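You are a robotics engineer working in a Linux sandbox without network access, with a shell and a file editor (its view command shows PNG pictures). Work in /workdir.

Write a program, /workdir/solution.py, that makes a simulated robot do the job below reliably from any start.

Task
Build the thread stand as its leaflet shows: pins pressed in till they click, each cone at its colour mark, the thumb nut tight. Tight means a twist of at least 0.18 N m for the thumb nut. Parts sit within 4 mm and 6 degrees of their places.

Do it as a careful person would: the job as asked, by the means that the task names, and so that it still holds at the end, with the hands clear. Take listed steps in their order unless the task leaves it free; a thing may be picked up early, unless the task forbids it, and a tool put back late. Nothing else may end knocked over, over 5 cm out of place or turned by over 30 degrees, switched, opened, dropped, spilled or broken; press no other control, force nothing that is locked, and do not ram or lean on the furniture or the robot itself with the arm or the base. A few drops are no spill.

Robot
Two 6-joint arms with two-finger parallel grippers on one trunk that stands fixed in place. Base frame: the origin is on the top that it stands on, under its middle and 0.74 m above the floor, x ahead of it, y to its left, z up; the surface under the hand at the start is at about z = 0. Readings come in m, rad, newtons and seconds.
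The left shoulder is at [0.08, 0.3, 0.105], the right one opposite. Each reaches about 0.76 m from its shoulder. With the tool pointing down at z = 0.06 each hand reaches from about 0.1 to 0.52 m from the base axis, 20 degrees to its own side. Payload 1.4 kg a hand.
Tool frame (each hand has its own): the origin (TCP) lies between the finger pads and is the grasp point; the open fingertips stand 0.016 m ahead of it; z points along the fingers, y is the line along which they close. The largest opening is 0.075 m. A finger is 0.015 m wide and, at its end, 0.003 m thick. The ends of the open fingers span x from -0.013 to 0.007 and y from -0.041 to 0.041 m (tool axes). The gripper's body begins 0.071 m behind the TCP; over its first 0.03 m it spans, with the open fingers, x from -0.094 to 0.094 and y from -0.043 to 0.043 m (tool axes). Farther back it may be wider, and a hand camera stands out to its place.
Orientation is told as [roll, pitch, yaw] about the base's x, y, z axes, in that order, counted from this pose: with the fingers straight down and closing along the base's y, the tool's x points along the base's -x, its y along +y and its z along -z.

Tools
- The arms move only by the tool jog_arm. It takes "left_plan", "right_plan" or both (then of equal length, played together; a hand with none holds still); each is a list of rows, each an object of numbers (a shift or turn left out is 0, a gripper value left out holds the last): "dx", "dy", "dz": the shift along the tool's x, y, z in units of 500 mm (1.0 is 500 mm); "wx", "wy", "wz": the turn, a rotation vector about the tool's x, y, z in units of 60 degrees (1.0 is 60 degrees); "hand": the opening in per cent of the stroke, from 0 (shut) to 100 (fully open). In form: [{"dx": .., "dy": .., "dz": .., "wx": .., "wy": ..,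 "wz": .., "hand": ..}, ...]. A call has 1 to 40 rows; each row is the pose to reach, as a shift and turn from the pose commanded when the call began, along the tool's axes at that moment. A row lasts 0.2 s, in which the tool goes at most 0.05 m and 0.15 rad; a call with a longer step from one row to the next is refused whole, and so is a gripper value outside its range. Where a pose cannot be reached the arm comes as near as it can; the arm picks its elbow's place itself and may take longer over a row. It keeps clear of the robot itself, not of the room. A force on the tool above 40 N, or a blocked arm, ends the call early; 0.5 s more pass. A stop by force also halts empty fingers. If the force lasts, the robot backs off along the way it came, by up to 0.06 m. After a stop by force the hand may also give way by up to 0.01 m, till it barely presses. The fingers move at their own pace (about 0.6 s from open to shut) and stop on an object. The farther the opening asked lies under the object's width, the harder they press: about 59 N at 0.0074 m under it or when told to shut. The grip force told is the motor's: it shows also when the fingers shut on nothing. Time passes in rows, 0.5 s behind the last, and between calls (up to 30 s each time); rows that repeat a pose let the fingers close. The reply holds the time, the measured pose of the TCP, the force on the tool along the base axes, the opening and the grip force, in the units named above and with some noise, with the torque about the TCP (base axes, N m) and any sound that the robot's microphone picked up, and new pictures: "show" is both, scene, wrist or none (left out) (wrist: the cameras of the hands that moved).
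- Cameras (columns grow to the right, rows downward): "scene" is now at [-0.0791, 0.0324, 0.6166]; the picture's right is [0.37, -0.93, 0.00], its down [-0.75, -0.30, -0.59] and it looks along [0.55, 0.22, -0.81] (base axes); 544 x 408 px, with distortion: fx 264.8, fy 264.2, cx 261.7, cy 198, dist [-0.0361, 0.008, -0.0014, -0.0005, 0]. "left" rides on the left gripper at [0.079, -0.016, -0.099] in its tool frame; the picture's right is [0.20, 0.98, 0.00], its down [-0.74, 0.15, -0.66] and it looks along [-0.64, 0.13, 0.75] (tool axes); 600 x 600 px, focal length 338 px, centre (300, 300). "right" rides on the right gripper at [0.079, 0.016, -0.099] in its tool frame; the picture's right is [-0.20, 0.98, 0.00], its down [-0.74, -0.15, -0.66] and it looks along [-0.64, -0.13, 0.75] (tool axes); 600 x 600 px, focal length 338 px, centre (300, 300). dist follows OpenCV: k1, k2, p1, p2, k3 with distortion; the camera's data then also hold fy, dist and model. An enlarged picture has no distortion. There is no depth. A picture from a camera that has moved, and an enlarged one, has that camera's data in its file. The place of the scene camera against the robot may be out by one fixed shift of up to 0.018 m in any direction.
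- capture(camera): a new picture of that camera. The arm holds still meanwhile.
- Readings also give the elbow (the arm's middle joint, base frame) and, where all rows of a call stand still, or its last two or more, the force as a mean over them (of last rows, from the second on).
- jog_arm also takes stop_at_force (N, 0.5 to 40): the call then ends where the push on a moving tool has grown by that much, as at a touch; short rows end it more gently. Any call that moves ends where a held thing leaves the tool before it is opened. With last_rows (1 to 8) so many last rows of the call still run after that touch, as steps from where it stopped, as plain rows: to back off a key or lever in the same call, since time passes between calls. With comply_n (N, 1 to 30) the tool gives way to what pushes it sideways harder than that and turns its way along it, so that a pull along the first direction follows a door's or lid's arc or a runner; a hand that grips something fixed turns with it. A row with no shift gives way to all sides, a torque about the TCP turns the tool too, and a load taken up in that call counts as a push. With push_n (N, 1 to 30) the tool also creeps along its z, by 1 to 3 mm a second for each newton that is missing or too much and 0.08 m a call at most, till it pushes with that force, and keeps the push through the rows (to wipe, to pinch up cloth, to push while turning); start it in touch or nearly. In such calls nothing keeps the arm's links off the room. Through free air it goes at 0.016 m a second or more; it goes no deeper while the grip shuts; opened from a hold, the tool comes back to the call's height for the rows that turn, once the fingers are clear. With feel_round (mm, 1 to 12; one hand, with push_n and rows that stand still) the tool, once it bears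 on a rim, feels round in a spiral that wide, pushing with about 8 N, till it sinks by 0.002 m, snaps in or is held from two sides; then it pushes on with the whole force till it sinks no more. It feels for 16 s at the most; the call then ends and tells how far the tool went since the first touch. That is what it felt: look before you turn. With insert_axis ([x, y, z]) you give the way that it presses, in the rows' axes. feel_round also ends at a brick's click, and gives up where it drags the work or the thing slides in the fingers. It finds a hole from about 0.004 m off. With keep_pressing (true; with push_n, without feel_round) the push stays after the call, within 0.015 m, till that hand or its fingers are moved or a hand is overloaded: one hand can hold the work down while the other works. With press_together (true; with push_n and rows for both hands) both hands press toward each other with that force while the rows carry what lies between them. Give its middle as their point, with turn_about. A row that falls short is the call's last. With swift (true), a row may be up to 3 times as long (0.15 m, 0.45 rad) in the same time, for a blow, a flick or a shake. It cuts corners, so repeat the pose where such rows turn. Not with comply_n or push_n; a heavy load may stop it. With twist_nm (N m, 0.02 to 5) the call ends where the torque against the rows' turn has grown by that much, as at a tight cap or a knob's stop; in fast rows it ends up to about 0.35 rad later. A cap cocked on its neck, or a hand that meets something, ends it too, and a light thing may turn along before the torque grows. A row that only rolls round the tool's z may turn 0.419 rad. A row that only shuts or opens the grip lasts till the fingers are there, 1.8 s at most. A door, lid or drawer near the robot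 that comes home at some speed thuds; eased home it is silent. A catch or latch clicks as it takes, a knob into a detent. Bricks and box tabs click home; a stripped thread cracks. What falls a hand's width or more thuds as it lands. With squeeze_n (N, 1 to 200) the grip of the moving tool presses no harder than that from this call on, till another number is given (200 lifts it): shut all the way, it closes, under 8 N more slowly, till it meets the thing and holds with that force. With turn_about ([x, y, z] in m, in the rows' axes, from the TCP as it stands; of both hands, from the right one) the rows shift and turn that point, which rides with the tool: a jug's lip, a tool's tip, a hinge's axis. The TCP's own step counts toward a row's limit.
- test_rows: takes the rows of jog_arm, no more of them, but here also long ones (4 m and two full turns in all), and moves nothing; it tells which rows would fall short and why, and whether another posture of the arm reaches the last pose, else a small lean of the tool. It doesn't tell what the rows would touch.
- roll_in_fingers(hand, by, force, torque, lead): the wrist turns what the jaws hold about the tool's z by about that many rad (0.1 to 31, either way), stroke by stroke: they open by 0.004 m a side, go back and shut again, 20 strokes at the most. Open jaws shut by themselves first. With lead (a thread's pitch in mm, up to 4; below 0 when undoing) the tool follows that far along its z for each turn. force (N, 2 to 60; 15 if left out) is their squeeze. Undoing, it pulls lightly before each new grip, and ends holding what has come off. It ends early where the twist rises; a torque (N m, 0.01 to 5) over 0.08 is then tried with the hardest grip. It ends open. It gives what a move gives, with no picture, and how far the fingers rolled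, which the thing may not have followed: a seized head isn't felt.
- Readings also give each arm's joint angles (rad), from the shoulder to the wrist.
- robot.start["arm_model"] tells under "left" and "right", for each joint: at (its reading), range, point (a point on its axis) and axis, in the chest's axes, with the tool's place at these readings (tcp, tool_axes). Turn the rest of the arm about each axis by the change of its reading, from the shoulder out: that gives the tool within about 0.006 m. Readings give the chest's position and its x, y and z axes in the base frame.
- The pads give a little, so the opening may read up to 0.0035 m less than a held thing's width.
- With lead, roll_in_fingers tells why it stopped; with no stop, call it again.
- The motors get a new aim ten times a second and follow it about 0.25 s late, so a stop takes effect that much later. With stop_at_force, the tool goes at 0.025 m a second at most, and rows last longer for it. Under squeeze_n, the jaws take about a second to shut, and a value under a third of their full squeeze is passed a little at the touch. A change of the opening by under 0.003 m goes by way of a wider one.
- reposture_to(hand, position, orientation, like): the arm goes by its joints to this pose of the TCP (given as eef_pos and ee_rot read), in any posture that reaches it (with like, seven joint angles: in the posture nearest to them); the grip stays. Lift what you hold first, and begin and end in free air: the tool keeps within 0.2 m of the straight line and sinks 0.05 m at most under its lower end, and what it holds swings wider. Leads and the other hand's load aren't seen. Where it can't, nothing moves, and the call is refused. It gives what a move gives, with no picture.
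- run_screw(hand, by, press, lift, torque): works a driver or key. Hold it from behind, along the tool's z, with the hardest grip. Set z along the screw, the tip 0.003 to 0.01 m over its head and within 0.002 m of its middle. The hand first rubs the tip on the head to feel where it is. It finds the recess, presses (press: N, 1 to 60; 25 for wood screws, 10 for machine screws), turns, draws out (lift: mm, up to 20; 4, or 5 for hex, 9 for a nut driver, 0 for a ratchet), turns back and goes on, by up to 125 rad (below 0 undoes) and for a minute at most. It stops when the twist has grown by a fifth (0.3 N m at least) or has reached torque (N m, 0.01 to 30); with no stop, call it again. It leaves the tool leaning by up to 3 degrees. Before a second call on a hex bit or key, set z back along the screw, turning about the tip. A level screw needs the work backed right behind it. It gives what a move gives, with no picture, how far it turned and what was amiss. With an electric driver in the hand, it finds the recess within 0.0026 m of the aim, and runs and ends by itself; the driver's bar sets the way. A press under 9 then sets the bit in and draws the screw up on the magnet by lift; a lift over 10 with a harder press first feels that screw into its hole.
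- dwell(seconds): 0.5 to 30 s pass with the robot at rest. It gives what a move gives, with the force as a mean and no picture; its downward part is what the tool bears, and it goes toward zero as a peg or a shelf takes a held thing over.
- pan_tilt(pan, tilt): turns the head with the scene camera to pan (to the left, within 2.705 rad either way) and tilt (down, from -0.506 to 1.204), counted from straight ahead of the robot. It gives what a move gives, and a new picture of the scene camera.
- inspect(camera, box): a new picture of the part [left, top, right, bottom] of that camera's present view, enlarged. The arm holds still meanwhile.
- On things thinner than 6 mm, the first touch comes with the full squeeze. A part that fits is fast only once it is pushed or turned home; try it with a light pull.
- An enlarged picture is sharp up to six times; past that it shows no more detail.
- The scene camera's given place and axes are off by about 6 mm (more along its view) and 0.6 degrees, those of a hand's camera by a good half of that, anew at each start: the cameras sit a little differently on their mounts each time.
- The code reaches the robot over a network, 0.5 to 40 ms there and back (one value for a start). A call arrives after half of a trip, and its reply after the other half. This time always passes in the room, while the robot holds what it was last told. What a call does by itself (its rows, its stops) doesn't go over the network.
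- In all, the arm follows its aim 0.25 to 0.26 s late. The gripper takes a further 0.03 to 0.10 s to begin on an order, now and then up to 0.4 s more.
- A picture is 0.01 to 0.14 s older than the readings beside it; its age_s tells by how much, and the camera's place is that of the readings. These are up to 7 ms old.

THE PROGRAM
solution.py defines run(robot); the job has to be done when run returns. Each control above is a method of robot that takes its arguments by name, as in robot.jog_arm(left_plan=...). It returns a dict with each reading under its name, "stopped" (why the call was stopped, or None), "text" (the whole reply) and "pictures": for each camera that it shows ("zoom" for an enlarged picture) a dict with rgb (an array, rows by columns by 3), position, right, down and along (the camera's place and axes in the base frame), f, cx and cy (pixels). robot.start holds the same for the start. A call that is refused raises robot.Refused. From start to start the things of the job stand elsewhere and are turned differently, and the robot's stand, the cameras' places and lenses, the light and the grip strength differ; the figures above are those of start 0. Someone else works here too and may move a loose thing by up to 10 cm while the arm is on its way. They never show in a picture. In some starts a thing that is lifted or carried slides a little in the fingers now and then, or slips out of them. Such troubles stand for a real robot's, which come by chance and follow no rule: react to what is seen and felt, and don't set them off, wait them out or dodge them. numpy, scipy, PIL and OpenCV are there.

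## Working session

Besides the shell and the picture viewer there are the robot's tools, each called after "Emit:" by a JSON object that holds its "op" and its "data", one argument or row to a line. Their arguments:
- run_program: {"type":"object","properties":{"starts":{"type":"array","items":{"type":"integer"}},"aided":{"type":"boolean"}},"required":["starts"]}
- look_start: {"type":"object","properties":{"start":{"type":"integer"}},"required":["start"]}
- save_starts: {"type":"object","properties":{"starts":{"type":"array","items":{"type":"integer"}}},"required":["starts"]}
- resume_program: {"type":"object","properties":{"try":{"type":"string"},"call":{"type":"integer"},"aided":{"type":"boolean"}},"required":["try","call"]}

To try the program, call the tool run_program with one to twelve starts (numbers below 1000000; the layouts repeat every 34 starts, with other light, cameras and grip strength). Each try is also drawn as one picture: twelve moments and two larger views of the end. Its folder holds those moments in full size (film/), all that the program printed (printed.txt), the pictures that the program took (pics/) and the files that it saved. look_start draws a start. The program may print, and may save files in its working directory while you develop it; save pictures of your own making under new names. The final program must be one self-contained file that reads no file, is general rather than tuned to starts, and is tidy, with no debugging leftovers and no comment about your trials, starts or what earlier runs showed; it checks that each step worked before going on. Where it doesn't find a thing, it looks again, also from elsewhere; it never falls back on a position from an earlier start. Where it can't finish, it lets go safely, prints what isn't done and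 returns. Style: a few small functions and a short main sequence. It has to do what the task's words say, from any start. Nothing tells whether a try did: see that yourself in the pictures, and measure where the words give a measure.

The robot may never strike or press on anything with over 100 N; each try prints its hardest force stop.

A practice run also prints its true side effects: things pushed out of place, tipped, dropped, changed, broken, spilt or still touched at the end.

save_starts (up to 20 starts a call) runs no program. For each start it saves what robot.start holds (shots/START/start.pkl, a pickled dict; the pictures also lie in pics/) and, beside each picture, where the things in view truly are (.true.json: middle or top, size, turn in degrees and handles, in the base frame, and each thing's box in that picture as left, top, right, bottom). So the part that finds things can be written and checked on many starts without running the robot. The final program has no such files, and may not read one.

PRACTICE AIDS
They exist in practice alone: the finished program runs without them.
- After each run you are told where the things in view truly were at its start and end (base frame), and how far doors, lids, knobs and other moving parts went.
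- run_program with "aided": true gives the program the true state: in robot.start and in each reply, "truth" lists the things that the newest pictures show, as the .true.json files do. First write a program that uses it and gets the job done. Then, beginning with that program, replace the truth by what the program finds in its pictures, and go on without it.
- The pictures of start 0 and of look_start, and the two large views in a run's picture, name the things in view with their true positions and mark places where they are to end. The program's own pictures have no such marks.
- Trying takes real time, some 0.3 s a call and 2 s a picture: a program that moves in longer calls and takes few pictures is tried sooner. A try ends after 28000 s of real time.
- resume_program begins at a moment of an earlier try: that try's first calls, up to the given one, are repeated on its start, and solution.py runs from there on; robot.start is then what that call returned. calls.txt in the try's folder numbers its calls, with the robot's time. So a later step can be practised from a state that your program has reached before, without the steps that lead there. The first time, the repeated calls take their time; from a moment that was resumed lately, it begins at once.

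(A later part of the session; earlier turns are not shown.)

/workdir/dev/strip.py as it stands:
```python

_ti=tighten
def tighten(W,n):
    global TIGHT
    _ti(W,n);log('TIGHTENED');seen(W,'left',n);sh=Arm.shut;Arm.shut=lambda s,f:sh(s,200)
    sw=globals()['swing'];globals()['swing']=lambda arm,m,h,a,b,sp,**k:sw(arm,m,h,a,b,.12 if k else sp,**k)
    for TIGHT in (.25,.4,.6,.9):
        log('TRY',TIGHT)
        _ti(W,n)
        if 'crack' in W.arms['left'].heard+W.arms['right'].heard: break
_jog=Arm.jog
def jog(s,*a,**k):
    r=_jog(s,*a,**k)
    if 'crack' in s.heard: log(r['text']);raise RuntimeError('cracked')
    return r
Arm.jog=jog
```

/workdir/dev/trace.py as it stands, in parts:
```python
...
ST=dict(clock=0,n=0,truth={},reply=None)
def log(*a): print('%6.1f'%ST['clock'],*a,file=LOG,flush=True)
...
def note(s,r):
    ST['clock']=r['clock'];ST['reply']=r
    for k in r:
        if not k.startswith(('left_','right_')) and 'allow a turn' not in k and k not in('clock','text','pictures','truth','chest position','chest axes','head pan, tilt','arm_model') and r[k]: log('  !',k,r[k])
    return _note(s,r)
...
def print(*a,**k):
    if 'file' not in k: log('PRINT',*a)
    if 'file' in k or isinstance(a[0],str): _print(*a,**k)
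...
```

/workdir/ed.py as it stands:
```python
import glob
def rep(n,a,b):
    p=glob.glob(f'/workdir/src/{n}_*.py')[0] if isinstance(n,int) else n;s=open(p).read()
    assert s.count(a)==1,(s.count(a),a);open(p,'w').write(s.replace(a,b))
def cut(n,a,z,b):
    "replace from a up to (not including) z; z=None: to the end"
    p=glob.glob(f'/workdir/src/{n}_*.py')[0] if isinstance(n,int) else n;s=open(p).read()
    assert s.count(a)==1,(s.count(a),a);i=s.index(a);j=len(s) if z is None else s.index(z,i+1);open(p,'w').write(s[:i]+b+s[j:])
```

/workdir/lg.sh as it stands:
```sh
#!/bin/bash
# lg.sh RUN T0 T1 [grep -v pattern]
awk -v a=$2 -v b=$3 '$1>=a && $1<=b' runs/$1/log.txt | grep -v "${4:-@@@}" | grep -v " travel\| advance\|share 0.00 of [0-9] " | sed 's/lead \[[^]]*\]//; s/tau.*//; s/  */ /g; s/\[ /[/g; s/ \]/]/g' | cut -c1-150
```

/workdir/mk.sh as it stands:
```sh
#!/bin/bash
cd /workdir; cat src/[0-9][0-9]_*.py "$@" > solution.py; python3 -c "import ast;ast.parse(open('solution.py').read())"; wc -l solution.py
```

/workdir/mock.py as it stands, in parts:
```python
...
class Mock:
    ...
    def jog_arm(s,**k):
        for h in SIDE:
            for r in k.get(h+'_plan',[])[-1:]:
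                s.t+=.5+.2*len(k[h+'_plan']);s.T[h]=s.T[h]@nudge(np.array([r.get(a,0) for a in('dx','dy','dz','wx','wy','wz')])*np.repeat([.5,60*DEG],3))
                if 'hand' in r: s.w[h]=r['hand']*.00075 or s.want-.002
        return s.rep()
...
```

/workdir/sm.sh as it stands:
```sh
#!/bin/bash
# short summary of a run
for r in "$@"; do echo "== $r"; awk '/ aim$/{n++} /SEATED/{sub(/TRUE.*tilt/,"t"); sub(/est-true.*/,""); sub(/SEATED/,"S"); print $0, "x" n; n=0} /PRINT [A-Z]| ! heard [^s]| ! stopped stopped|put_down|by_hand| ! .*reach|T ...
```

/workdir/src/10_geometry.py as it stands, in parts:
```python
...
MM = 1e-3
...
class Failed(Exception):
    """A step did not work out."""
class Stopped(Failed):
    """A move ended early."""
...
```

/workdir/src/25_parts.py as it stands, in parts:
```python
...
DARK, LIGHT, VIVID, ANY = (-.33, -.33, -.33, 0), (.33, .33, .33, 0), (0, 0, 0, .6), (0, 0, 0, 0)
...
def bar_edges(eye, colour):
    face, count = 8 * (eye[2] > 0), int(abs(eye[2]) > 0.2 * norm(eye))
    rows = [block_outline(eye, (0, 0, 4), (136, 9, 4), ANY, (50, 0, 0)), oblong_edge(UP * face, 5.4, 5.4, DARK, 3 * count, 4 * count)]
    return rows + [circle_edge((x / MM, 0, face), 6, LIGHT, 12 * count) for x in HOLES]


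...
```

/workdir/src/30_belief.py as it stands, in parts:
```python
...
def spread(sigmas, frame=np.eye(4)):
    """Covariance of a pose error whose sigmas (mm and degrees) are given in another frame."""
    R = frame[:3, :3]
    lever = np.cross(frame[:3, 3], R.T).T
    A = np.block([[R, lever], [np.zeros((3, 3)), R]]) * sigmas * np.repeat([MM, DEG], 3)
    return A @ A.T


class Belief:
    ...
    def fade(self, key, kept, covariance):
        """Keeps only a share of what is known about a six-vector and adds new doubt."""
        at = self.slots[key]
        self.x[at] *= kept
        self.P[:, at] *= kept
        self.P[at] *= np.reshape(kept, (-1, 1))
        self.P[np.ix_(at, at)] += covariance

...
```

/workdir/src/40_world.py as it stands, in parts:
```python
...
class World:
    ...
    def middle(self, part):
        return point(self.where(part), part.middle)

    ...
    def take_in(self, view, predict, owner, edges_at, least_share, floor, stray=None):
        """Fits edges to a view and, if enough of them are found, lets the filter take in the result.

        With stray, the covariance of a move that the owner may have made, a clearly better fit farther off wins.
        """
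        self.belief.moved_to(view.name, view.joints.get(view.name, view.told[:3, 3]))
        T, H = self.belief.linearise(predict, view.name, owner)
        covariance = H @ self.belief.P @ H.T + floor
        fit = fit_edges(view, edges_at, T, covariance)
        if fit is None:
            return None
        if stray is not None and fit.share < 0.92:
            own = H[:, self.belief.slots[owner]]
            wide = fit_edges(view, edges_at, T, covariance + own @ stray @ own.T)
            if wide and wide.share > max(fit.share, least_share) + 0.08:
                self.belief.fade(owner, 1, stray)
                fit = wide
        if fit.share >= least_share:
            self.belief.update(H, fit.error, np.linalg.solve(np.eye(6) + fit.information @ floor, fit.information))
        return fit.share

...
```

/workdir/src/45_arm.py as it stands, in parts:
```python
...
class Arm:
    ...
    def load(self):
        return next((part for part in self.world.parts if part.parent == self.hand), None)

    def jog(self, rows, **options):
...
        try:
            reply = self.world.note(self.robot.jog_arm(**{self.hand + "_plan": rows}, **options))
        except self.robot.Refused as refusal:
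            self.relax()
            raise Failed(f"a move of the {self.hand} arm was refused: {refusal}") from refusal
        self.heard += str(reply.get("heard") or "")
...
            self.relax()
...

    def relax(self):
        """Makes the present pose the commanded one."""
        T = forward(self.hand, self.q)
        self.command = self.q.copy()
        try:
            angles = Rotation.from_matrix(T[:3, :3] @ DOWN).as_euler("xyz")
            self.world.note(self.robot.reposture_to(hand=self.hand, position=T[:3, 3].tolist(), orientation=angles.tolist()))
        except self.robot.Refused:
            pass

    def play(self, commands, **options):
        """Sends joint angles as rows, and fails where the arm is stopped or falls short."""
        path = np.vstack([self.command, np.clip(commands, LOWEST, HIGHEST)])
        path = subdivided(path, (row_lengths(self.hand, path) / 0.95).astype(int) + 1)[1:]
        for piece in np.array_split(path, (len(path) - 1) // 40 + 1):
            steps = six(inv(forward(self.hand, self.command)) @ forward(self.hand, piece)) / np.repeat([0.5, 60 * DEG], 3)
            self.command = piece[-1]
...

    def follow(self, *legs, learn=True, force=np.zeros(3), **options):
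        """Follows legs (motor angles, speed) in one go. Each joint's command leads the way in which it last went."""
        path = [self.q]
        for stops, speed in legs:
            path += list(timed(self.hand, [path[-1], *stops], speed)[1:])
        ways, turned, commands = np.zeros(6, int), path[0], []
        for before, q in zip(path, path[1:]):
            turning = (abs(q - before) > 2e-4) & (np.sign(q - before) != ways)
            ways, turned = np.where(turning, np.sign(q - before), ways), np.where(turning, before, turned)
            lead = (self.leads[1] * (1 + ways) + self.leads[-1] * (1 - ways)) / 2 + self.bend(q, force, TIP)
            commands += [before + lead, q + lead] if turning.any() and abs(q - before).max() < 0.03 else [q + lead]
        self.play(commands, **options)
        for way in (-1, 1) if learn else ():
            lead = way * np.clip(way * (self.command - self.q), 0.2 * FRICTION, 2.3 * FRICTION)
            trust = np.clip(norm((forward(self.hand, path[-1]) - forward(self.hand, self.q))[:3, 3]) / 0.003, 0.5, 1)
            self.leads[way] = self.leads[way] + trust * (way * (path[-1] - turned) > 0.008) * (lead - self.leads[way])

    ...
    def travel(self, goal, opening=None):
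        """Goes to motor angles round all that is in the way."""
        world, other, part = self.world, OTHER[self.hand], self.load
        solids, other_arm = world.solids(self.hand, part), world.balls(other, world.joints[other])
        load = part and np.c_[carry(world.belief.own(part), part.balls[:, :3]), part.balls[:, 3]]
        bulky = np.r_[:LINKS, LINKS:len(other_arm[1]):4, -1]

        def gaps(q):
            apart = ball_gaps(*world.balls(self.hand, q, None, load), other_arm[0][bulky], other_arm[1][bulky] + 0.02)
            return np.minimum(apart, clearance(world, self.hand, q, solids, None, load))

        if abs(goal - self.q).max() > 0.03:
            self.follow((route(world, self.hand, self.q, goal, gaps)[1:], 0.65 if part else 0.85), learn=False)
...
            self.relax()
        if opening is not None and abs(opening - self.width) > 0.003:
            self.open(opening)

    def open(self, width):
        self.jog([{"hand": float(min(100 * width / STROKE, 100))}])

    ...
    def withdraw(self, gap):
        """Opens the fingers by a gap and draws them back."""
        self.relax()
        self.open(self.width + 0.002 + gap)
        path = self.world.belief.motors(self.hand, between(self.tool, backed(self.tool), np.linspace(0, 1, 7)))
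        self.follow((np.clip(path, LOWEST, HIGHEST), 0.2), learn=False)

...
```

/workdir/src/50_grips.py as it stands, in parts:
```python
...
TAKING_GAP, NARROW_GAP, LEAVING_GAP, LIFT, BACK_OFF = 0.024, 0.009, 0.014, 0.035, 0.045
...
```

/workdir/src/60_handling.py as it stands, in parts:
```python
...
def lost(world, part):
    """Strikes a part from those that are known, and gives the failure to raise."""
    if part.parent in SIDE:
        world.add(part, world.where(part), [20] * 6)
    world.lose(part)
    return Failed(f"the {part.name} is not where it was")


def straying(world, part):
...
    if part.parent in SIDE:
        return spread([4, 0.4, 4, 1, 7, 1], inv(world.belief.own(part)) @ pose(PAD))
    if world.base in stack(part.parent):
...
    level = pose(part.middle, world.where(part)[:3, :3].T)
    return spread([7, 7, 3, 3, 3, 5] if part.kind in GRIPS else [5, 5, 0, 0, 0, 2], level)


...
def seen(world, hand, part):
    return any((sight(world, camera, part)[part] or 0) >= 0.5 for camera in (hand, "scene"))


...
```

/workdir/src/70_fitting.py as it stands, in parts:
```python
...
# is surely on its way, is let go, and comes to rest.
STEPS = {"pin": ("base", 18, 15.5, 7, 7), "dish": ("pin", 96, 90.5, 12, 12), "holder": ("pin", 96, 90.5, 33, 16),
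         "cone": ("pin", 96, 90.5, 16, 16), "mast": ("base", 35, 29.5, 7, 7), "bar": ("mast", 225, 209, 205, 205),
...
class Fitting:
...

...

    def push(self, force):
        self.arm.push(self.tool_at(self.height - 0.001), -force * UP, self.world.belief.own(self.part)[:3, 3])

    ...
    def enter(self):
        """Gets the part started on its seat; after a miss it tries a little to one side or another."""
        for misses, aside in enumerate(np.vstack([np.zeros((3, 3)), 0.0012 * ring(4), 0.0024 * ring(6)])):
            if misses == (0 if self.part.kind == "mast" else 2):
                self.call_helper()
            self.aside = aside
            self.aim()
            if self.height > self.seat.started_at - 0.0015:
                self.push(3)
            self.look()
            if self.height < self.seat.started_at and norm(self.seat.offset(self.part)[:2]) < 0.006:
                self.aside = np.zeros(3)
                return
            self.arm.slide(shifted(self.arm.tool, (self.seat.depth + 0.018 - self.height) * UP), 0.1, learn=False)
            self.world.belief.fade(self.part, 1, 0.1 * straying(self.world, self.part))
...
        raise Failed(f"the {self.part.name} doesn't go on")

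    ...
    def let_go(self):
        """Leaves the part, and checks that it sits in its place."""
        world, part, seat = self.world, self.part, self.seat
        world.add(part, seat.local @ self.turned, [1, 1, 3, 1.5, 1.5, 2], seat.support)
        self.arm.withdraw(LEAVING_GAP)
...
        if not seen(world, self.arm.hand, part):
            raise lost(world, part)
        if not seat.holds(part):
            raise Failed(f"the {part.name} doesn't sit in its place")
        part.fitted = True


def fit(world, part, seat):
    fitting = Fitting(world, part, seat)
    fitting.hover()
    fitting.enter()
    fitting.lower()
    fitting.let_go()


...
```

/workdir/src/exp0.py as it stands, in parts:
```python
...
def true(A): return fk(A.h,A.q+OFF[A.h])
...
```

```bash
cd /workdir; git status >/dev/null 2>&1 || git init -q . ; cat > .gitignore <<'E'
*
!src/
!src/*
!dev/
!dev/*
!*.py
!*.sh
E
grep -c '"holder": ("pin", 96, 90.5, 26' src/70_fitting.py
python3 - <<'E'
from ed import *
rep(70,'"holder": ("pin", 96, 90.5, 26, 16)','"holder": ("pin", 96, 90.5, 33, 16)')
rep(60,'''    """Covariance of a move that a part may have made unseen: slid in the fingers, or pushed over the table."""''',
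'''    """Covariance of a move that a part may have made unseen: in the fingers, in its seat or over the table."""''')
rep(60,"return None if part.fitted else spread([0, 0, 8, 0, 0, 0])","return spread([0, 0, 0 if part.fitted else 8, 1.2, 1.2, 1.2])")
rep(70,'''            self.world.belief.fade(self.part, 1, 0.1 * straying(self.world, self.part))
''','''            self.world.belief.fade(self.part, 1, 0.1 * straying(self.world, self.part))
            self.unsettle()
''')
rep(70,'''    def push(self, force):''','''    def unsettle(self):
        """The pins and the mast have some play, so they may lean another way after a touch."""
        if self.seat.support.fitted:
            self.world.belief.fade(self.seat.support, 1, 0.5 * straying(self.world, self.seat.support))

    def push(self, force):''')
rep(70,'''        self.arm.withdraw(LEAVING_GAP)
        if not seen(world, self.arm.hand, part):
            raise lost(world, part)
        if not seat.holds''','''        self.arm.withdraw(LEAVING_GAP)
        self.unsettle()
        if not seen(world, self.arm.hand, part):
            raise lost(world, part)
        if not seat.holds''')
cut(45,'''    def jog(self, rows, **options):''','''    def relax(self)''','''    def jog(self, rows, **options):
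        """Runs some rows. If the arm was stopped or fell short, it relaxes and tells why."""
        try:
            reply = self.world.note(self.robot.jog_arm(**{self.hand + "_plan": rows}, **options))
        except self.robot.Refused as refusal:
            self.relax()
            raise Failed(f"a move of the {self.hand} arm was refused: {refusal}") from refusal
        self.heard += str(reply.get("heard") or "")
        hindrance = reply["stopped"] or any("reach" in key for key in reply) and "out of reach"
        if hindrance:
            self.relax()
        return hindrance

''')
cut(45,'''            reply = self.jog([dict(zip''','''    def follow''','''            self.command = piece[-1]
            hindrance = self.jog([dict(zip(("dx", "dy", "dz", "wx", "wy", "wz"), step)) for step in steps.tolist()], **options)
            if hindrance:
                raise Stopped(f"the {self.hand} arm was stopped: {hindrance}")

''')
rep(45,'''        if opening is not None and abs''','''        if abs(goal - self.q).max() > 0.04:
            self.relax()
        if opening is not None and abs''')
rep(25,"(136, 9, 4), DARK, (50, 0, 0))","(136, 9, 4), ANY, (50, 0, 0))")
rep(40,"max(fit.share + 0.08, least_share)","max(fit.share, least_share) + 0.08")
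E
cat > dev/top.py <<'E'

_sw=swing
def swing(arm,*a,**k):
    r=_sw(arm,*a,**k);R=ST['reply']
    if k: log('  swing',[(t['name'][-4:],t['yaw'],t['tilt']) for t in ST['truth'] if t['name'][-4:] in(' bar','mast','base',' nut')],np.array(R[arm.hand+'_ft_force']),'tz',R[arm.hand+'_ft_torque'][2],'w %.1f'%(arm.width/MM),R[arm.hand+'_finger_force'])
    return r
E
cat > dev/half.py <<'E'

_ds=do_step
def do_step(W,k):
    if (k in('mast','bar','nut'))==(W.middle(W.base)[1]>.22): _ds(W,k)
E
./mk.sh dev/trace.py dev/half.py dev/top.py dev/strip.py; git add -A >/dev/null; git commit -qm wip; ls shots | head -50 | tr '\n' ' '; python3 - <<'E'
import json,glob
for s in range(34):
    T={}
    for f in glob.glob(f'/workdir/shots/{s}/pics/*.true.json'):
        d=json.load(open(f)); d=d if isinstance(d,list) else d.get('things',[])
        for t in d: T[t['name']]=t
    b=T.get('thread stand base')
    print(s,b and (b['centre'][:2],b.get('yaw')),end='; ')
E
```

```text
1
2210 solution.py
0 1 10 11 12 13 14 15 16 17 18 19 2 20 21 22 23 24 25 26 27 28 29 3 30 31 32 33 4 5 6 7 8 9 0 ([0.319, 0.2], -9.0); 1 ([0.315, 0.148], -178.0); 2 ([0.36, 0.055], -90.0); 3 ([0.434, 0.138], -92.0); 4 ([0.268, 0.16], -64.0); 5 ([0.36, 0.255], -90.0); 6 ([0.31, 0.055], -90.0); 7 ([0.27, -0.12], 17.0); 8 ([0.438, -0.263], -86.0); 9 ([0.255, 0.032], -4.0); 10 ([0.345, 0.117], -88.0); 11 ([0.252, 0.109], 6.0); 12 ([0.265, 0.083], -1.0); 13 ([0.262, -0.026], 180.0); 14 ([0.348, 0.058], -91.0); 15 ([0.393, 0.054], -86.0); 16 ([0.337, 0.046], -83.0); 17 ([0.285, 0.062], 177.0); 18 ([0.314, -0.075], -17.0); 19 ([0.36, 0.055], -90.0); 20 ([0.36, 0.255], -90.0); 21 ([0.305, 0.052], -178.0); 22 ([0.356, -0.25], -88.0); 23 ([0.353, -0.244], -99.0); 24 ([0.347, 0.263], -91.0); 25 ([0.32, 0.112], 8.0); 26 ([0.401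, 0.156], 104.0); 27 ([0.244, 0.09], -5.0); 28 ([0.291, 0.065], 166.0); 29 ([0.321, 0.188], -1.0); 30 ([0.25, 0.048], 65.0); 31 ([0.321, 0.233], -168.0); 32 ([0.36, 0.155], -90.0); 33 ([0.351, -0.139], -89.0); bash: git: command not found
bash: git: command not found
bash: git: command not found
```

```bash
cd /workdir; rm -f .gitignore; mkdir -p bak; cp -r src bak/src_018
```

```text
(no output)
```

Emit:
{"op": "run_program", "data": {
  "starts": [5,31,19,9,7],
  "aided": true
}}

```text
start 5: the program ran to its end; ended at 346 s after 204 calls; force stops 0; side effects: none; picture: runs/018_start5/film.png
truly, at the start (base frame, m): thread stand base middle [0.36, 0.255, 0.018], turned -90.0 degrees; cone dish middle [0.258, 0.685, 0.019], turned -104.0 degrees; cone holder middle [0.486, 0.117, 0.02], turned -82.0 degrees; yellow thread cone middle [0.451, 0.522, 0.067], turned -18.0 degrees; cone dish middle [0.086, 0.483, 0.007], turned -114.0 degrees; cone holder middle [0.196, -0.195, 0.02], turned 7.0 degrees; green thread cone middle [0.351, 0.648, 0.067], turned -104.0 degrees; cone dish middle [0.357, 0.463, 0.019], turned -2.0 degrees; cone holder middle [0.222, 0.154, 0.02], turned 113.0 degrees; red thread cone middle [0.463, 0.682, 0.067], turned 63.0 degrees; cone dish middle [0.176, 0.387, 0.007], turned -132.0 degrees; cone holder middle [0.449, -0.015, 0.036], turned -43.0 degrees; blue thread cone middle [0.473, 0.429, 0.055], turned -21.0 degrees; steel mast middle [0.48, -0.155, 0.117], turned -90.0 degrees; thread guide bar middle [0.37, 0.032, 0.028], turned 0.0 degrees; spool pin middle [0.405, -0.02, 0.052], turned 90.0 degrees
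truly, at the end (base frame, m): thread stand base middle [0.36, 0.255, 0.018], turned -90.0 degrees; cone dish middle [0.258, 0.685, 0.019], turned -104.0 degrees; cone holder middle [0.486, 0.117, 0.02], turned -82.0 degrees; yellow thread cone middle [0.451, 0.522, 0.067], turned -18.0 degrees; cone dish middle [0.086, 0.483, 0.007], turned -114.0 degrees; cone holder middle [0.196, -0.195, 0.02], turned 7.0 degrees; green thread cone middle [0.351, 0.648, 0.067], turned -104.0 degrees; cone dish middle [0.357, 0.463, 0.019], turned -2.0 degrees; cone holder middle [0.222, 0.154, 0.02], turned 113.0 degrees; red thread cone middle [0.463, 0.682, 0.067], turned 63.0 degrees; cone dish middle [0.176, 0.387, 0.007], turned -132.0 degrees; cone holder middle [0.449, -0.015, 0.036], turned -43.0 degrees; blue thread cone middle [0.473, 0.429, 0.055], turned -21.0 degrees; steel mast middle [0.371, 0.255, 0.12], turned -90.0 degrees; thread guide bar middle [0.374, 0.255, 0.216], turned -93.0 degrees; spool pin middle [0.405, -0.02, 0.052], turned 90.0 degrees
Giving up: the nut is not where it was.
Not fitted: pin, pin, pin, pin, dish, dish, dish, dish, holder, holder, holder, holder, yellow cone, green cone, red cone, blue cone.
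clock 346

start 31: the program ran to its end; ended at 261 s after 153 calls; force stops 0; side effects: none; picture: runs/018_start31/film.png
truly, at the start (base frame, m): thread stand base middle [0.321, 0.233, 0.018], turned -168.0 degrees; cone dish middle [0.32, 0.381, 0.007], turned 140.0 degrees; cone holder middle [0.461, 0.087, 0.02], turned -64.0 degrees; yellow thread cone middle [0.471, 0.575, 0.067], turned -42.0 degrees; cone dish middle [0.116, 0.473, 0.007], turned -37.0 degrees; cone holder middle [0.17, 0.034, 0.02], turned -47.0 degrees; green thread cone middle [0.423, 0.747, 0.055], turned -80.0 degrees; cone dish middle [0.283, 0.689, 0.019], turned -18.0 degrees; cone holder middle [0.254, -0.253, 0.02], turned 38.0 degrees; cone dish middle [0.368, 0.492, 0.019], turned 90.0 degrees; cone holder middle [0.279, -0.055, 0.036], turned 72.0 degrees; blue thread cone middle [0.458, 0.492, 0.067], turned 90.0 degrees; steel mast middle [0.48, -0.155, 0.117], turned -90.0 degrees; thread guide bar middle [0.37, 0.032, 0.028], turned 0.0 degrees; spool pin middle [0.405, -0.02, 0.052], turned 90.0 degrees; spool pin middle [0.405, -0.07, 0.052], turned 90.0 degrees
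truly, at the end (base frame, m): thread stand base middle [0.321, 0.233, 0.018], turned -168.0 degrees; cone dish middle [0.32, 0.381, 0.007], turned 140.0 degrees; cone holder middle [0.461, 0.087, 0.02], turned -64.0 degrees; yellow thread cone middle [0.471, 0.575, 0.067], turned -42.0 degrees; cone dish middle [0.116, 0.473, 0.007], turned -37.0 degrees; cone holder middle [0.17, 0.034, 0.02], turned -47.0 degrees; green thread cone middle [0.423, 0.747, 0.055], turned -80.0 degrees; cone dish middle [0.283, 0.689, 0.019], turned -18.0 degrees; cone holder middle [0.254, -0.253, 0.02], turned 38.0 degrees; red thread cone middle [0.458, 0.668, 0.067], turned 90.0 degrees; cone dish middle [0.368, 0.492, 0.019], turned 90.0 degrees; cone holder middle [0.279, -0.055, 0.036], turned 72.0 degrees; blue thread cone middle [0.458, 0.492, 0.067], turned 90.0 degrees; steel mast middle [0.444, 0.264, 0.027], turned 170.0 degrees; thread guide bar middle [0.37, 0.032, 0.028], turned 0.0 degrees; spool pin middle [0.405, -0.02, 0.052], turned 90.0 degrees
Trouble with the mast: the mast doesn't sit in its place.
Trouble with the mast: the fingers missed the mast.
Trouble with the mast: the mast is not where it was.
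Trouble with the mast: found no way to bring the mast.
Trouble with the mast: found no way to bring the mast.
enough
clock 260

start 19: the program ran to its end; ended at 871 s after 511 calls; force stops 0; side effects: none; picture: runs/018_start19/film.png
truly, at the start (base frame, m): thread stand base middle [0.36, 0.055, 0.018], turned -90.0 degrees; cone dish middle [0.155, 0.325, 0.007], turned -8.0 degrees; cone holder middle [0.468, -0.013, 0.02], turned -147.0 degrees; yellow thread cone middle [0.485, 0.374, 0.067], turned 108.0 degrees; cone dish middle [0.369, 0.274, 0.019], turned -17.0 degrees; cone holder middle [0.167, -0.202, 0.02], turned 102.0 degrees; green thread cone middle [0.286, 0.498, 0.067], turned 160.0 degrees; cone dish middle [0.21, 0.124, 0.007], turned -38.0 degrees; cone holder middle [0.242, -0.061, 0.02], turned -50.0 degrees; red thread cone middle [0.458, 0.468, 0.067], turned 90.0 degrees; cone dish middle [0.368, 0.539, 0.007], turned 5.0 degrees; cone holder middle [0.487, -0.261, 0.036], turned -153.0 degrees; blue thread cone middle [0.468, 0.258, 0.067], turned -95.0 degrees; steel mast middle [0.48, -0.355, 0.117], turned -90.0 degrees; thread guide bar middle [0.37, -0.168, 0.028], turned 0.0 degrees; spool pin middle [0.405, -0.22, 0.052], turned 90.0 degrees
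truly, at the end (base frame, m): thread stand base middle [0.36, 0.055, 0.018], turned -90.0 degrees; cone dish middle [0.368, 0.186, 0.026], turned 22.0 degrees; cone holder middle [0.367, -0.075, 0.043], turned 165.0 degrees; yellow thread cone middle [0.368, 0.187, 0.078], turned 78.0 degrees; cone dish middle [0.368, 0.003, 0.026], turned -46.0 degrees; cone holder middle [0.368, 0.108, 0.043], turned 162.0 degrees; green thread cone middle [0.368, 0.108, 0.078], turned 103.0 degrees; cone dish middle [0.368, -0.075, 0.026], turned -83.0 degrees; cone holder middle [0.368, 0.186, 0.043], turned 1.0 degrees; red thread cone middle [0.368, 0.002, 0.078], turned 28.0 degrees; cone dish middle [0.368, 0.107, 0.026], turned 11.0 degrees; cone holder middle [0.367, 0.003, 0.043], turned -115.0 degrees; blue thread cone middle [0.367, -0.075, 0.078], turned -148.0 degrees; steel mast middle [0.48, -0.355, 0.117], turned -90.0 degrees; thread guide bar middle [0.37, -0.168, 0.028], turned 0.0 degrees; spool pin middle [0.368, 0.107, 0.055], turned 150.0 degrees
Not fitted: mast, bar, nut.
clock 872

start 9: the program ran to its end; ended at 910 s after 514 calls; force stops 0; side effects: none; picture: runs/018_start9/film.png
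truly, at the start (base frame, m): thread stand base middle [0.255, 0.032, 0.018], turned -4.0 degrees; cone dish middle [0.188, 0.164, 0.007], turned 11.0 degrees; cone holder middle [0.505, -0.314, 0.036], turned -43.0 degrees; yellow thread cone middle [0.422, 0.284, 0.067], turned -57.0 degrees; cone dish middle [0.235, 0.265, 0.017], turned -28.0 degrees; cone holder middle [0.245, -0.552, 0.02], turned 87.0 degrees; green thread cone middle [0.315, 0.443, 0.055], turned -52.0 degrees; cone dish middle [0.219, -0.099, 0.007], turned -39.0 degrees; cone holder middle [0.207, -0.181, 0.02], turned -101.0 degrees; red thread cone middle [0.556, 0.495, 0.023], turned 172.0 degrees; cone dish middle [0.368, 0.192, 0.019], turned 90.0 degrees; cone holder middle [0.166, -0.255, 0.02], turned 27.0 degrees; blue thread cone middle [0.458, 0.192, 0.067], turned 90.0 degrees; steel mast middle [0.48, -0.455, 0.117], turned -90.0 degrees; thread guide bar middle [0.37, -0.268, 0.028], turned 0.0 degrees; spool pin middle [0.405, -0.32, 0.052], turned 90.0 degrees
truly, at the end (base frame, m): thread stand base middle [0.255, 0.032, 0.018], turned -4.0 degrees; cone dish middle [0.308, 0.037, 0.026], turned -8.0 degrees; yellow thread cone middle [0.124, 0.049, 0.078], turned -138.0 degrees; cone dish middle [0.125, 0.05, 0.026], turned -63.0 degrees; cone holder middle [0.203, 0.044, 0.043], turned -155.0 degrees; green thread cone middle [0.202, 0.045, 0.078], turned -163.0 degrees; cone dish middle [0.386, 0.031, 0.026], turned -29.0 degrees; cone holder middle [0.385, 0.032, 0.043], turned -67.0 degrees; red thread cone middle [0.307, 0.037, 0.078], turned 143.0 degrees; cone dish middle [0.204, 0.044, 0.026], turned -20.0 degrees; cone holder middle [0.125, 0.049, 0.043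], turned 32.0 degrees; blue thread cone middle [0.385, 0.031, 0.078], turned 55.0 degrees; steel mast middle [0.48, -0.455, 0.117], turned -90.0 degrees; thread guide bar middle [0.37, -0.268, 0.028], turned 0.0 degrees; spool pin middle [0.386, 0.032, 0.055], turned 146.0 degrees; spool pin middle [0.307, 0.037, 0.055], turned 161.0 degrees
Trouble with the dish: out of the right arm's reach.
Trouble with the holder: the holder is not where it was.
Not fitted: mast, bar, nut.
clock 910

start 7: the program ran to its end; ended at 1063 s after 594 calls; force stops 0; side effects: none; picture: runs/018_start7/film.png
truly, at the start (base frame, m): thread stand base middle [0.27, -0.12, 0.018], turned 17.0 degrees; cone dish middle [0.261, 0.336, 0.007], turned 130.0 degrees; cone holder middle [0.353, -0.571, 0.036], turned 116.0 degrees; yellow thread cone middle [0.438, 0.178, 0.067], turned -87.0 degrees; cone dish middle [0.152, 0.148, 0.007], turned 13.0 degrees; cone holder middle [0.252, -0.456, 0.036], turned 126.0 degrees; green thread cone middle [0.322, 0.388, 0.022], turned -16.0 degrees; cone dish middle [0.133, 0.037, 0.007], turned -102.0 degrees; cone holder middle [0.197, -0.513, 0.02], turned -18.0 degrees; red thread cone middle [0.471, 0.276, 0.067], turned -65.0 degrees; cone dish middle [0.335, 0.056, 0.019], turned -109.0 degrees; cone holder middle [0.199, -0.622, 0.02], turned -71.0 degrees; blue thread cone middle [0.446, 0.079, 0.067], turned 112.0 degrees; steel mast middle [0.48, -0.555, 0.117], turned -90.0 degrees; thread guide bar middle [0.37, -0.368, 0.028], turned 0.0 degrees; spool pin middle [0.405, -0.42, 0.052], turned 90.0 degrees
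truly, at the end (base frame, m): thread stand base middle [0.27, -0.12, 0.018], turned 17.0 degrees; cone dish middle [0.218, -0.127, 0.026], turned -79.0 degrees; yellow thread cone middle [0.142, -0.149, 0.078], turned 176.0 degrees; cone dish middle [0.392, -0.075, 0.026], turned -45.0 degrees; cone holder middle [0.217, -0.127, 0.043], turned -176.0 degrees; green thread cone middle [0.216, -0.127, 0.078], turned -86.0 degrees; cone dish middle [0.143, -0.15, 0.026], turned -70.0 degrees; cone holder middle [0.391, -0.074, 0.043], turned 33.0 degrees; red thread cone middle [0.317, -0.096, 0.078], turned -126.0 degrees; cone dish middle [0.318, -0.097, 0.026], turned -153.0 degrees; cone holder middle [0.142, -0.15, 0.043], turned 44.0 degrees; blue thread cone middle [0.392, -0.074, 0.078], turned 123.0 degrees; steel mast middle [0.48, -0.553, 0.117], turned -90.0 degrees; thread guide bar middle [0.371, -0.366, 0.028], turned 0.0 degrees; thumb nut middle [0.293, 0.157, 0.02], turned -17.0 degrees
Trouble with the pin: the pin doesn't click.
Trouble with the pin: the pin doesn't click.
Not fitted: mast, bar, nut.
clock 1063
```

```bash
cd /workdir; ./sm.sh 018_start5 018_start31 018_start19 018_start9 018_start7 | cut -c1-100
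```

```text
== 018_start5
 176.3 S mast [ 0.9 -1.6 -0. ] t 2 yaw -90.0 x1
 176.3 by_hand bar left
 246.3 S bar [-0. -0. -0.1] t 0 yaw -93.0 x1
 336.8 S nut [-0.1 -0.4 0.8] x3
 340.7 PRINT Giving up: the nut is not where it was.
 346.0 PRINT Not fitted: pin, pin, pin, pin, dish, dish, dish, dish, holder, holder, holder, holder,
== 018_start31
 186.8 S mast [0. 0.5 3.9] t 0 yaw 10.0 x1
 186.8  mast: the mast doesn't sit in its place.
 208.8  mast: the fingers missed the mast.
 218.0  mast: the mast is not where it was.
 260.5  mast: found no way to bring the mast.
 260.5  mast: found no way to bring the mast.
== 018_start19
 173.7 S pin [ 0.5 -0.4 0.1] t 0 yaw 90.0 x2
 220.0 S pin [ 0.7 -0.5 1.2] t 1 yaw 150.0 x1
 264.2 S pin [ 0.1 -0.3 0.4] t 0 yaw 150.0 x1
 306.0 S pin [ 0.2 -0.1 0.3] t 0 yaw 150.0 x1
 348.9 S dish [-0.9 0.6 -0.1] t 0 yaw -83.0 x1
 401.0 S dish [-0.5 1.4 -0.2] t 0 yaw -46.0 x1
 447.2 S dish [ 0.9 0.9 -0.2] t 0 yaw 11.0 x1
 490.0 S dish [0.3 0.2 0.7] t 0 yaw 22.0 x1
 532.8 S holder [0. 1. 0.1] t 0 yaw 0.0 x1
 577.0 S holder [-0.3 1.5 -0.9] t 0 yaw 162.0 x1
 621.1 S holder [-1.4 0.3 -0.5] t 0 yaw -114.0 x1
 664.5 S holder [-1.6 0.2 -0.5] t 0 yaw 166.0 x1
 723.6 S blue cone [-1.2 1.9 -0.8] t 0 yaw -148.0 x1
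 775.3 S red cone [-0.8 0.7 -1.3] t 0 yaw 28.0 x1
 825.6 S green cone [ 0.6 1.9 -0.4] t 0 yaw 103.0 x1
 867.0 S yellow cone [0.7 2.7 0.4] t 0 yaw 78.0 x1
 871.5 PRINT Not fitted: mast, bar, nut.
== 018_start9
 123.8 S pin [-0. -0.1 0.1] t 0 yaw 146.0 x1
 168.3 S pin [ 0.2 -0. -0. ] t 0 yaw 146.0 x1
 231.2 S pin [ 0.3 0.3 -0. ] t 0 yaw 146.0 x2
 279.1 S pin [ 0.1 -0.7 0.8] t 0 yaw 146.0 x1
 328.3 S dish [-0.3 1.5 0.2] t 0 yaw -29.0 x1
 366.9 S dish [ 0.2 1.3 -0.5] t 0 yaw -8.0 x1
 405.4 S dish [ 1.5 -0.2 -0.1] t 0 yaw -20.0 x1
 435.4  dish: out of the right arm's reach.
 458.6 S dish [-0.7 0.7 -0.7] t 0 yaw -63.0 x1
 507.2 S holder [-0.1 1.7 -0.6] t 0 yaw -69.0 x1
 552.8 S holder [-1.4 0.3 -0.5] t 0 yaw -46.0 x1
 561.5  holder: the holder is not where it was.
 631.1 S holder [-0.6 0.5 -0.3] t 0 yaw -155.0 x1
 670.3 S holder [0.6 1.2 1.4] t 1 yaw 32.0 x1
 726.2 S blue cone [-0.9 1.7 0.2] t 0 yaw 55.0 x1
 750.6 put_down left red cone
 813.9 S red cone [ 0.1 0.9 -2.5] t 0 yaw 143.0 x1
 860.0 S green cone [ 0.9 2.1 -0.7] t 0 yaw -163.0 x1
 905.9 S yellow cone [ 1.7 1.5 -0.8] t 0 yaw -138.0 x1
 910.0 PRINT Not fitted: mast, bar, nut.
== 018_start7
 158.2 S pin [-0.3 -0.3 0.5] t 0 yaw 152.0 x3
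 226.2 S pin [-0.1 -0.1 0.5] t 0 yaw 152.0 x2
 301.2 S pin [ 0.8 -0. -0.5] t 0 yaw 152.0 x2
 399.4  pin: the pin doesn't click.
 437.2  pin: the pin doesn't click.
 477.1 S pin [-0.1 0.1 0.1] t 0 yaw 152.0 x5
 520.7 S dish [-0.7 0.1 -1. ] t 0 yaw -45.0 x1
 563.8 S dish [-0.3 0.3 -0.2] t 0 yaw -153.0 x1
 602.4 S dish [-1.1 0.4 -0.4] t 0 yaw -70.0 x1
 665.6 S dish [-0.2 -0. -1.2] t 0 yaw -79.0 x1
 722.1 S holder [-1. 0.9 -0.4] t 1 yaw 28.0 x1
 763.2 S holder [-1.1 0.2 -0.5] t 0 yaw 164.0 x1
 803.1 S holder [-0.7 0.5 -0.8] t 0 yaw -178.0 x1
 844.3 S holder [-0.3 0.8 -0.5] t 0 yaw 42.0 x1
 898.1 S blue cone [-1.9 0.6 -0.5] t 0 yaw 123.0 x1
 958.3 S red cone [ 0.4 1.6 -1.2] t 0 yaw -126.0 x1
 999.9 S yellow cone [ 2.2 0.5 -1.5] t 0 yaw 176.0 x1
1059.0 S green cone [-1.2 0.7 -1.6] t 0 yaw -86.0 x1
1063.1 PRINT Not fitted: mast, bar, nut.
```

View /workdir/runs/018_start19/film.png

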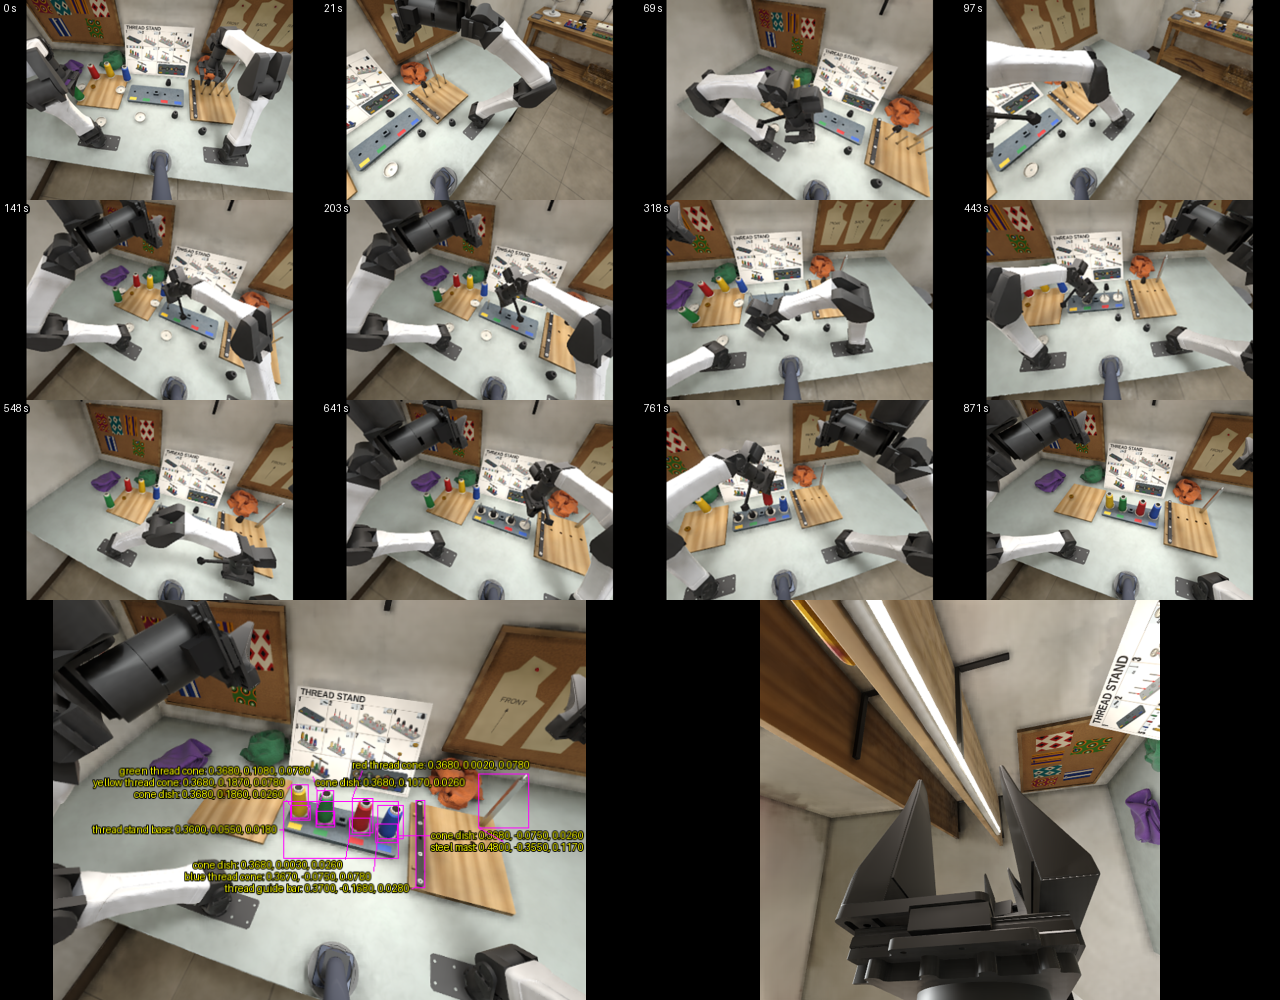

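```bash
cd /workdir; ./lg.sh 018_start31 160 219 "rack\|board" | cut -c1-170; echo; ./lg.sh 018_start5 328 342 "base share"
```

```text
 163.3 approach miss [0.2 0. 4.7] 
 163.3 see#57 right mast share 0.83 of 29 d [0.1 0.1 0. 0. -0. -0.]
 163.3 see#58 scene base share 0.89 of 99 d [-0. -0. -0.1 -0. 0. -0.]
 163.3 see#58 scene mast share 0.72 of 57 d [-1. 0.1 -1.2 -0.2 0.2 0.3]
 163.3 offset [2.6 0.8 30.5] rot [-0.4 0.7 0.3] TRUE [335. 215. 155.] tilt 0 yaw 10.0 est-true [-16.6 9.9 -5.]
 168.9 approach miss [1.1 -1.2 -3.3] 
 171.7 push [-0. -0. -3.] miss [0. -0.3 1.5] F [-2.4 -2. 1.2] 
 171.7 height 19.8
 171.7 see#59 right mast share 0.86 of 29 d [0. -0.1 -0.1 -0. -0. 0.]
 171.7 see#60 scene base share 0.87 of 100 d [0. -0. 0. -0. 0. -0.]
 171.7 see#60 scene mast share 0.62 of 37 d [-0.2 1.2 0.9 0.2 -0.1 0.2]
 171.7 offset [-1.5 -2.4 21.9] rot [0.4 -0.4 0.3] TRUE [335. 216. 148.] tilt 1 yaw 10.0 est-true [-15.1 10.9 -6.6]
 171.7 lower
 174.3 slide [-0.1 -1.5 -22.9] miss [-0.2 -2.3 -24.7] F [8. 7.9 4.4] w 15.2
 177.1 push [-0. -0. -4.] miss [-1.1 0.5 1.6] F [-4.7 -5.5 0.5] 
 177.1 height 21.4
 180.1 push [-0. -0. -8.] miss [-0.8 1.5 0.7] F [-4.8 -5. 5.4] 
 180.1 height 19.7
 183.2 push [-0. -0. -12.] miss [-0.3 2.6 1.8] F [-3.1 -2.8 9.8] 
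 183.2 height 16.9
 183.2 let_go
 186.8 see#61 right mast share 0.67 of 91 d [5.2 -1.7 4.2 -0. 0.5 -2.7]
 186.8 FAIL in let_go the mast doesn't sit in its place
 186.8 SEATED mast [0. 0.5 3.9] TRUE [336. 215. 148.] tilt 0 yaw 10.0 est-true [-14.9 10. -24.6]
 186.8 FAIL in fit the mast doesn't sit in its place
 186.8 PRINT Trouble with the mast: the mast doesn't sit in its place.
 186.8 get_clear
 186.8 search
 186.8 take left mast
 191.5 reach_for left mast
 197.0 see#62 left base share 0.88 of 76 d [-3.9 -2. 0.5 -0.3 0.5 0.2]
 197.0 see#62 left mast share 0.49 of 112 d [0. 0. -0. 0. -0. 0.]
 197.0 see#63 scene base share 0.94 of 103 d [0.1 0. 0. -0. 0. 0.]
 197.0 see#63 scene mast share 0.65 of 51 d [-0.3 0.9 0.1 0.2 0. 0.1]
 200.7 approach miss [1.1 -0.3 0.6] 
 200.7 see#64 left base share 0.89 of 79 d [-1.1 0.9 0.4 0.1 0.2 -0.1]
 200.7 see#64 left mast share 0.47 of 112 d [0. -0. 0. -0. 0. 0.]
 200.7 see#65 scene base share 0.91 of 106 d [0. 0. 0. -0. 0. 0.]
 200.7 see#65 scene mast share 0.64 of 47 d [-0.1 0.1 0. -0. 0. -0.3]
 203.7 slide [10.3 0.8 -16.9] miss [-0.4 0.4 1.3] F [-1.6 -2.2 4.1] w 36.0
 203.7 grasp left mast
 205.0 shut w 0.0 46.2
 208.8 FAIL in grasp the fingers missed the mast
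 208.8 FAIL in take the fingers missed the mast
 208.8 PRINT Trouble with the mast: the fingers missed the mast.
 208.8 get_clear
 208.8 search
 208.8 take left mast
 210.0 reach_for left mast
 211.7 see#66 left base share 0.97 of 37 d [-2.3 0.8 1.3 0.1 0.4 0.]
 211.7 see#66 left mast share 0.27 of 95 d [0. -0. -0. -0. -0. -0.]
 211.7 see#67 scene base share 0.98 of 63 d [0. 0. 0. -0. 0. 0.]
 211.7 see#67 scene mast share 0.53 of 15 d [-0. -0. -0. -0. 0. -0.2]
 216.0 approach miss [-0.7 -0.5 3.3] 
 216.0 see#68 left base share 1.00 of 38 d [1.2 -1.3 -1.6 -0.3 -0.3 -0.]
 216.0 see#68 left mast share 0.12 of 95 d [0. 0. -0. 0. 0. 0.]
 216.0 see#69 scene base share 0.98 of 60 d [0. 0. 0. -0. 0. 0.]
 218.0 slide [-18.5 -2.7 19.5] miss [0.8 -0.2 -0.8] F [3.9 1.9 -4.1] w 38.0
 218.0 see#70 left base share 0.97 of 35 d [0.6 1. -0.3 0.1 -0.1 -0.2]
 218.0 see#70 left mast share 0.29 of 93 d [0. 0. 0. 0. 0. -0.]
 218.0 see#71 scene base share 1.00 of 62 d [0. 0. 0. -0. 0. 0.]
 218.0 see#71 scene mast share 0.38 of 16 d [0. 0. 0. -0. 0. -0.]
 218.0 FAIL in reach_for the mast is not where it was
 218.0 FAIL in take the mast is not where it was
 218.0 PRINT Trouble with the mast: the mast is not where it was.
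 218.0 get_clear
 218.0 search

 330.0 approach miss [0.2 -0.4 -0.6] 
 330.0 see#100 left mast share 0.96 of 27 d [-0.9 1.2 -0.1 -0.5 0.1 2.1]
 330.0 see#100 left nut share 0.82 of 58 d [-0.3 0.2 1.5 -0.2 -6.5 0.2]
 330.0 see#101 scene mast share 1.00 of 38 d [-0.1 -1.8 -0. 0.9 -0. 1.1]
 330.0 see#101 scene nut share 0.42 of 24 d [0. 0. -0. 0. -0. -0.]
 330.0 offset [-0.2 1.8 2.9] rot [-0.4 -6.3 -2.6] 
 330.0 lower
 333.0 slide [0.2 -0.8 -2.9] miss [-8.4 1.5 -1.6] F [-4.5 3.2 -7.1] w 26.4
 333.0 let_go
 336.8 see#102 left mast share 0.92 of 13 d [1.6 4. 0.3 -1.4 0.4 -1.4]
 336.8 see#102 left nut share 0.80 of 106 d [-0.4 0.1 0.7 -0.3 1.5 -0.]
 336.8 SEATED nut [-0.1 -0.4 0.8] 
 336.8 tighten nut
 336.8 reach_for left nut
 340.7 see#103 left mast share 0.59 of 17 d [-1.5 0.1 -0.1 -0.6 0.3 0.1]
 340.7 see#103 left nut share 0.44 of 75 d [0. 0. 0. 0. 0. 0.]
 340.7 see#104 scene mast share 0.92 of 13 d [-0.3 -0. -0. 0. -0.2 0.3]
 340.7 FAIL in reach_for the nut is not where it was
 340.7 FAIL in tighten the nut is not where it was
 340.7 PRINT Giving up: the nut is not where it was.
```

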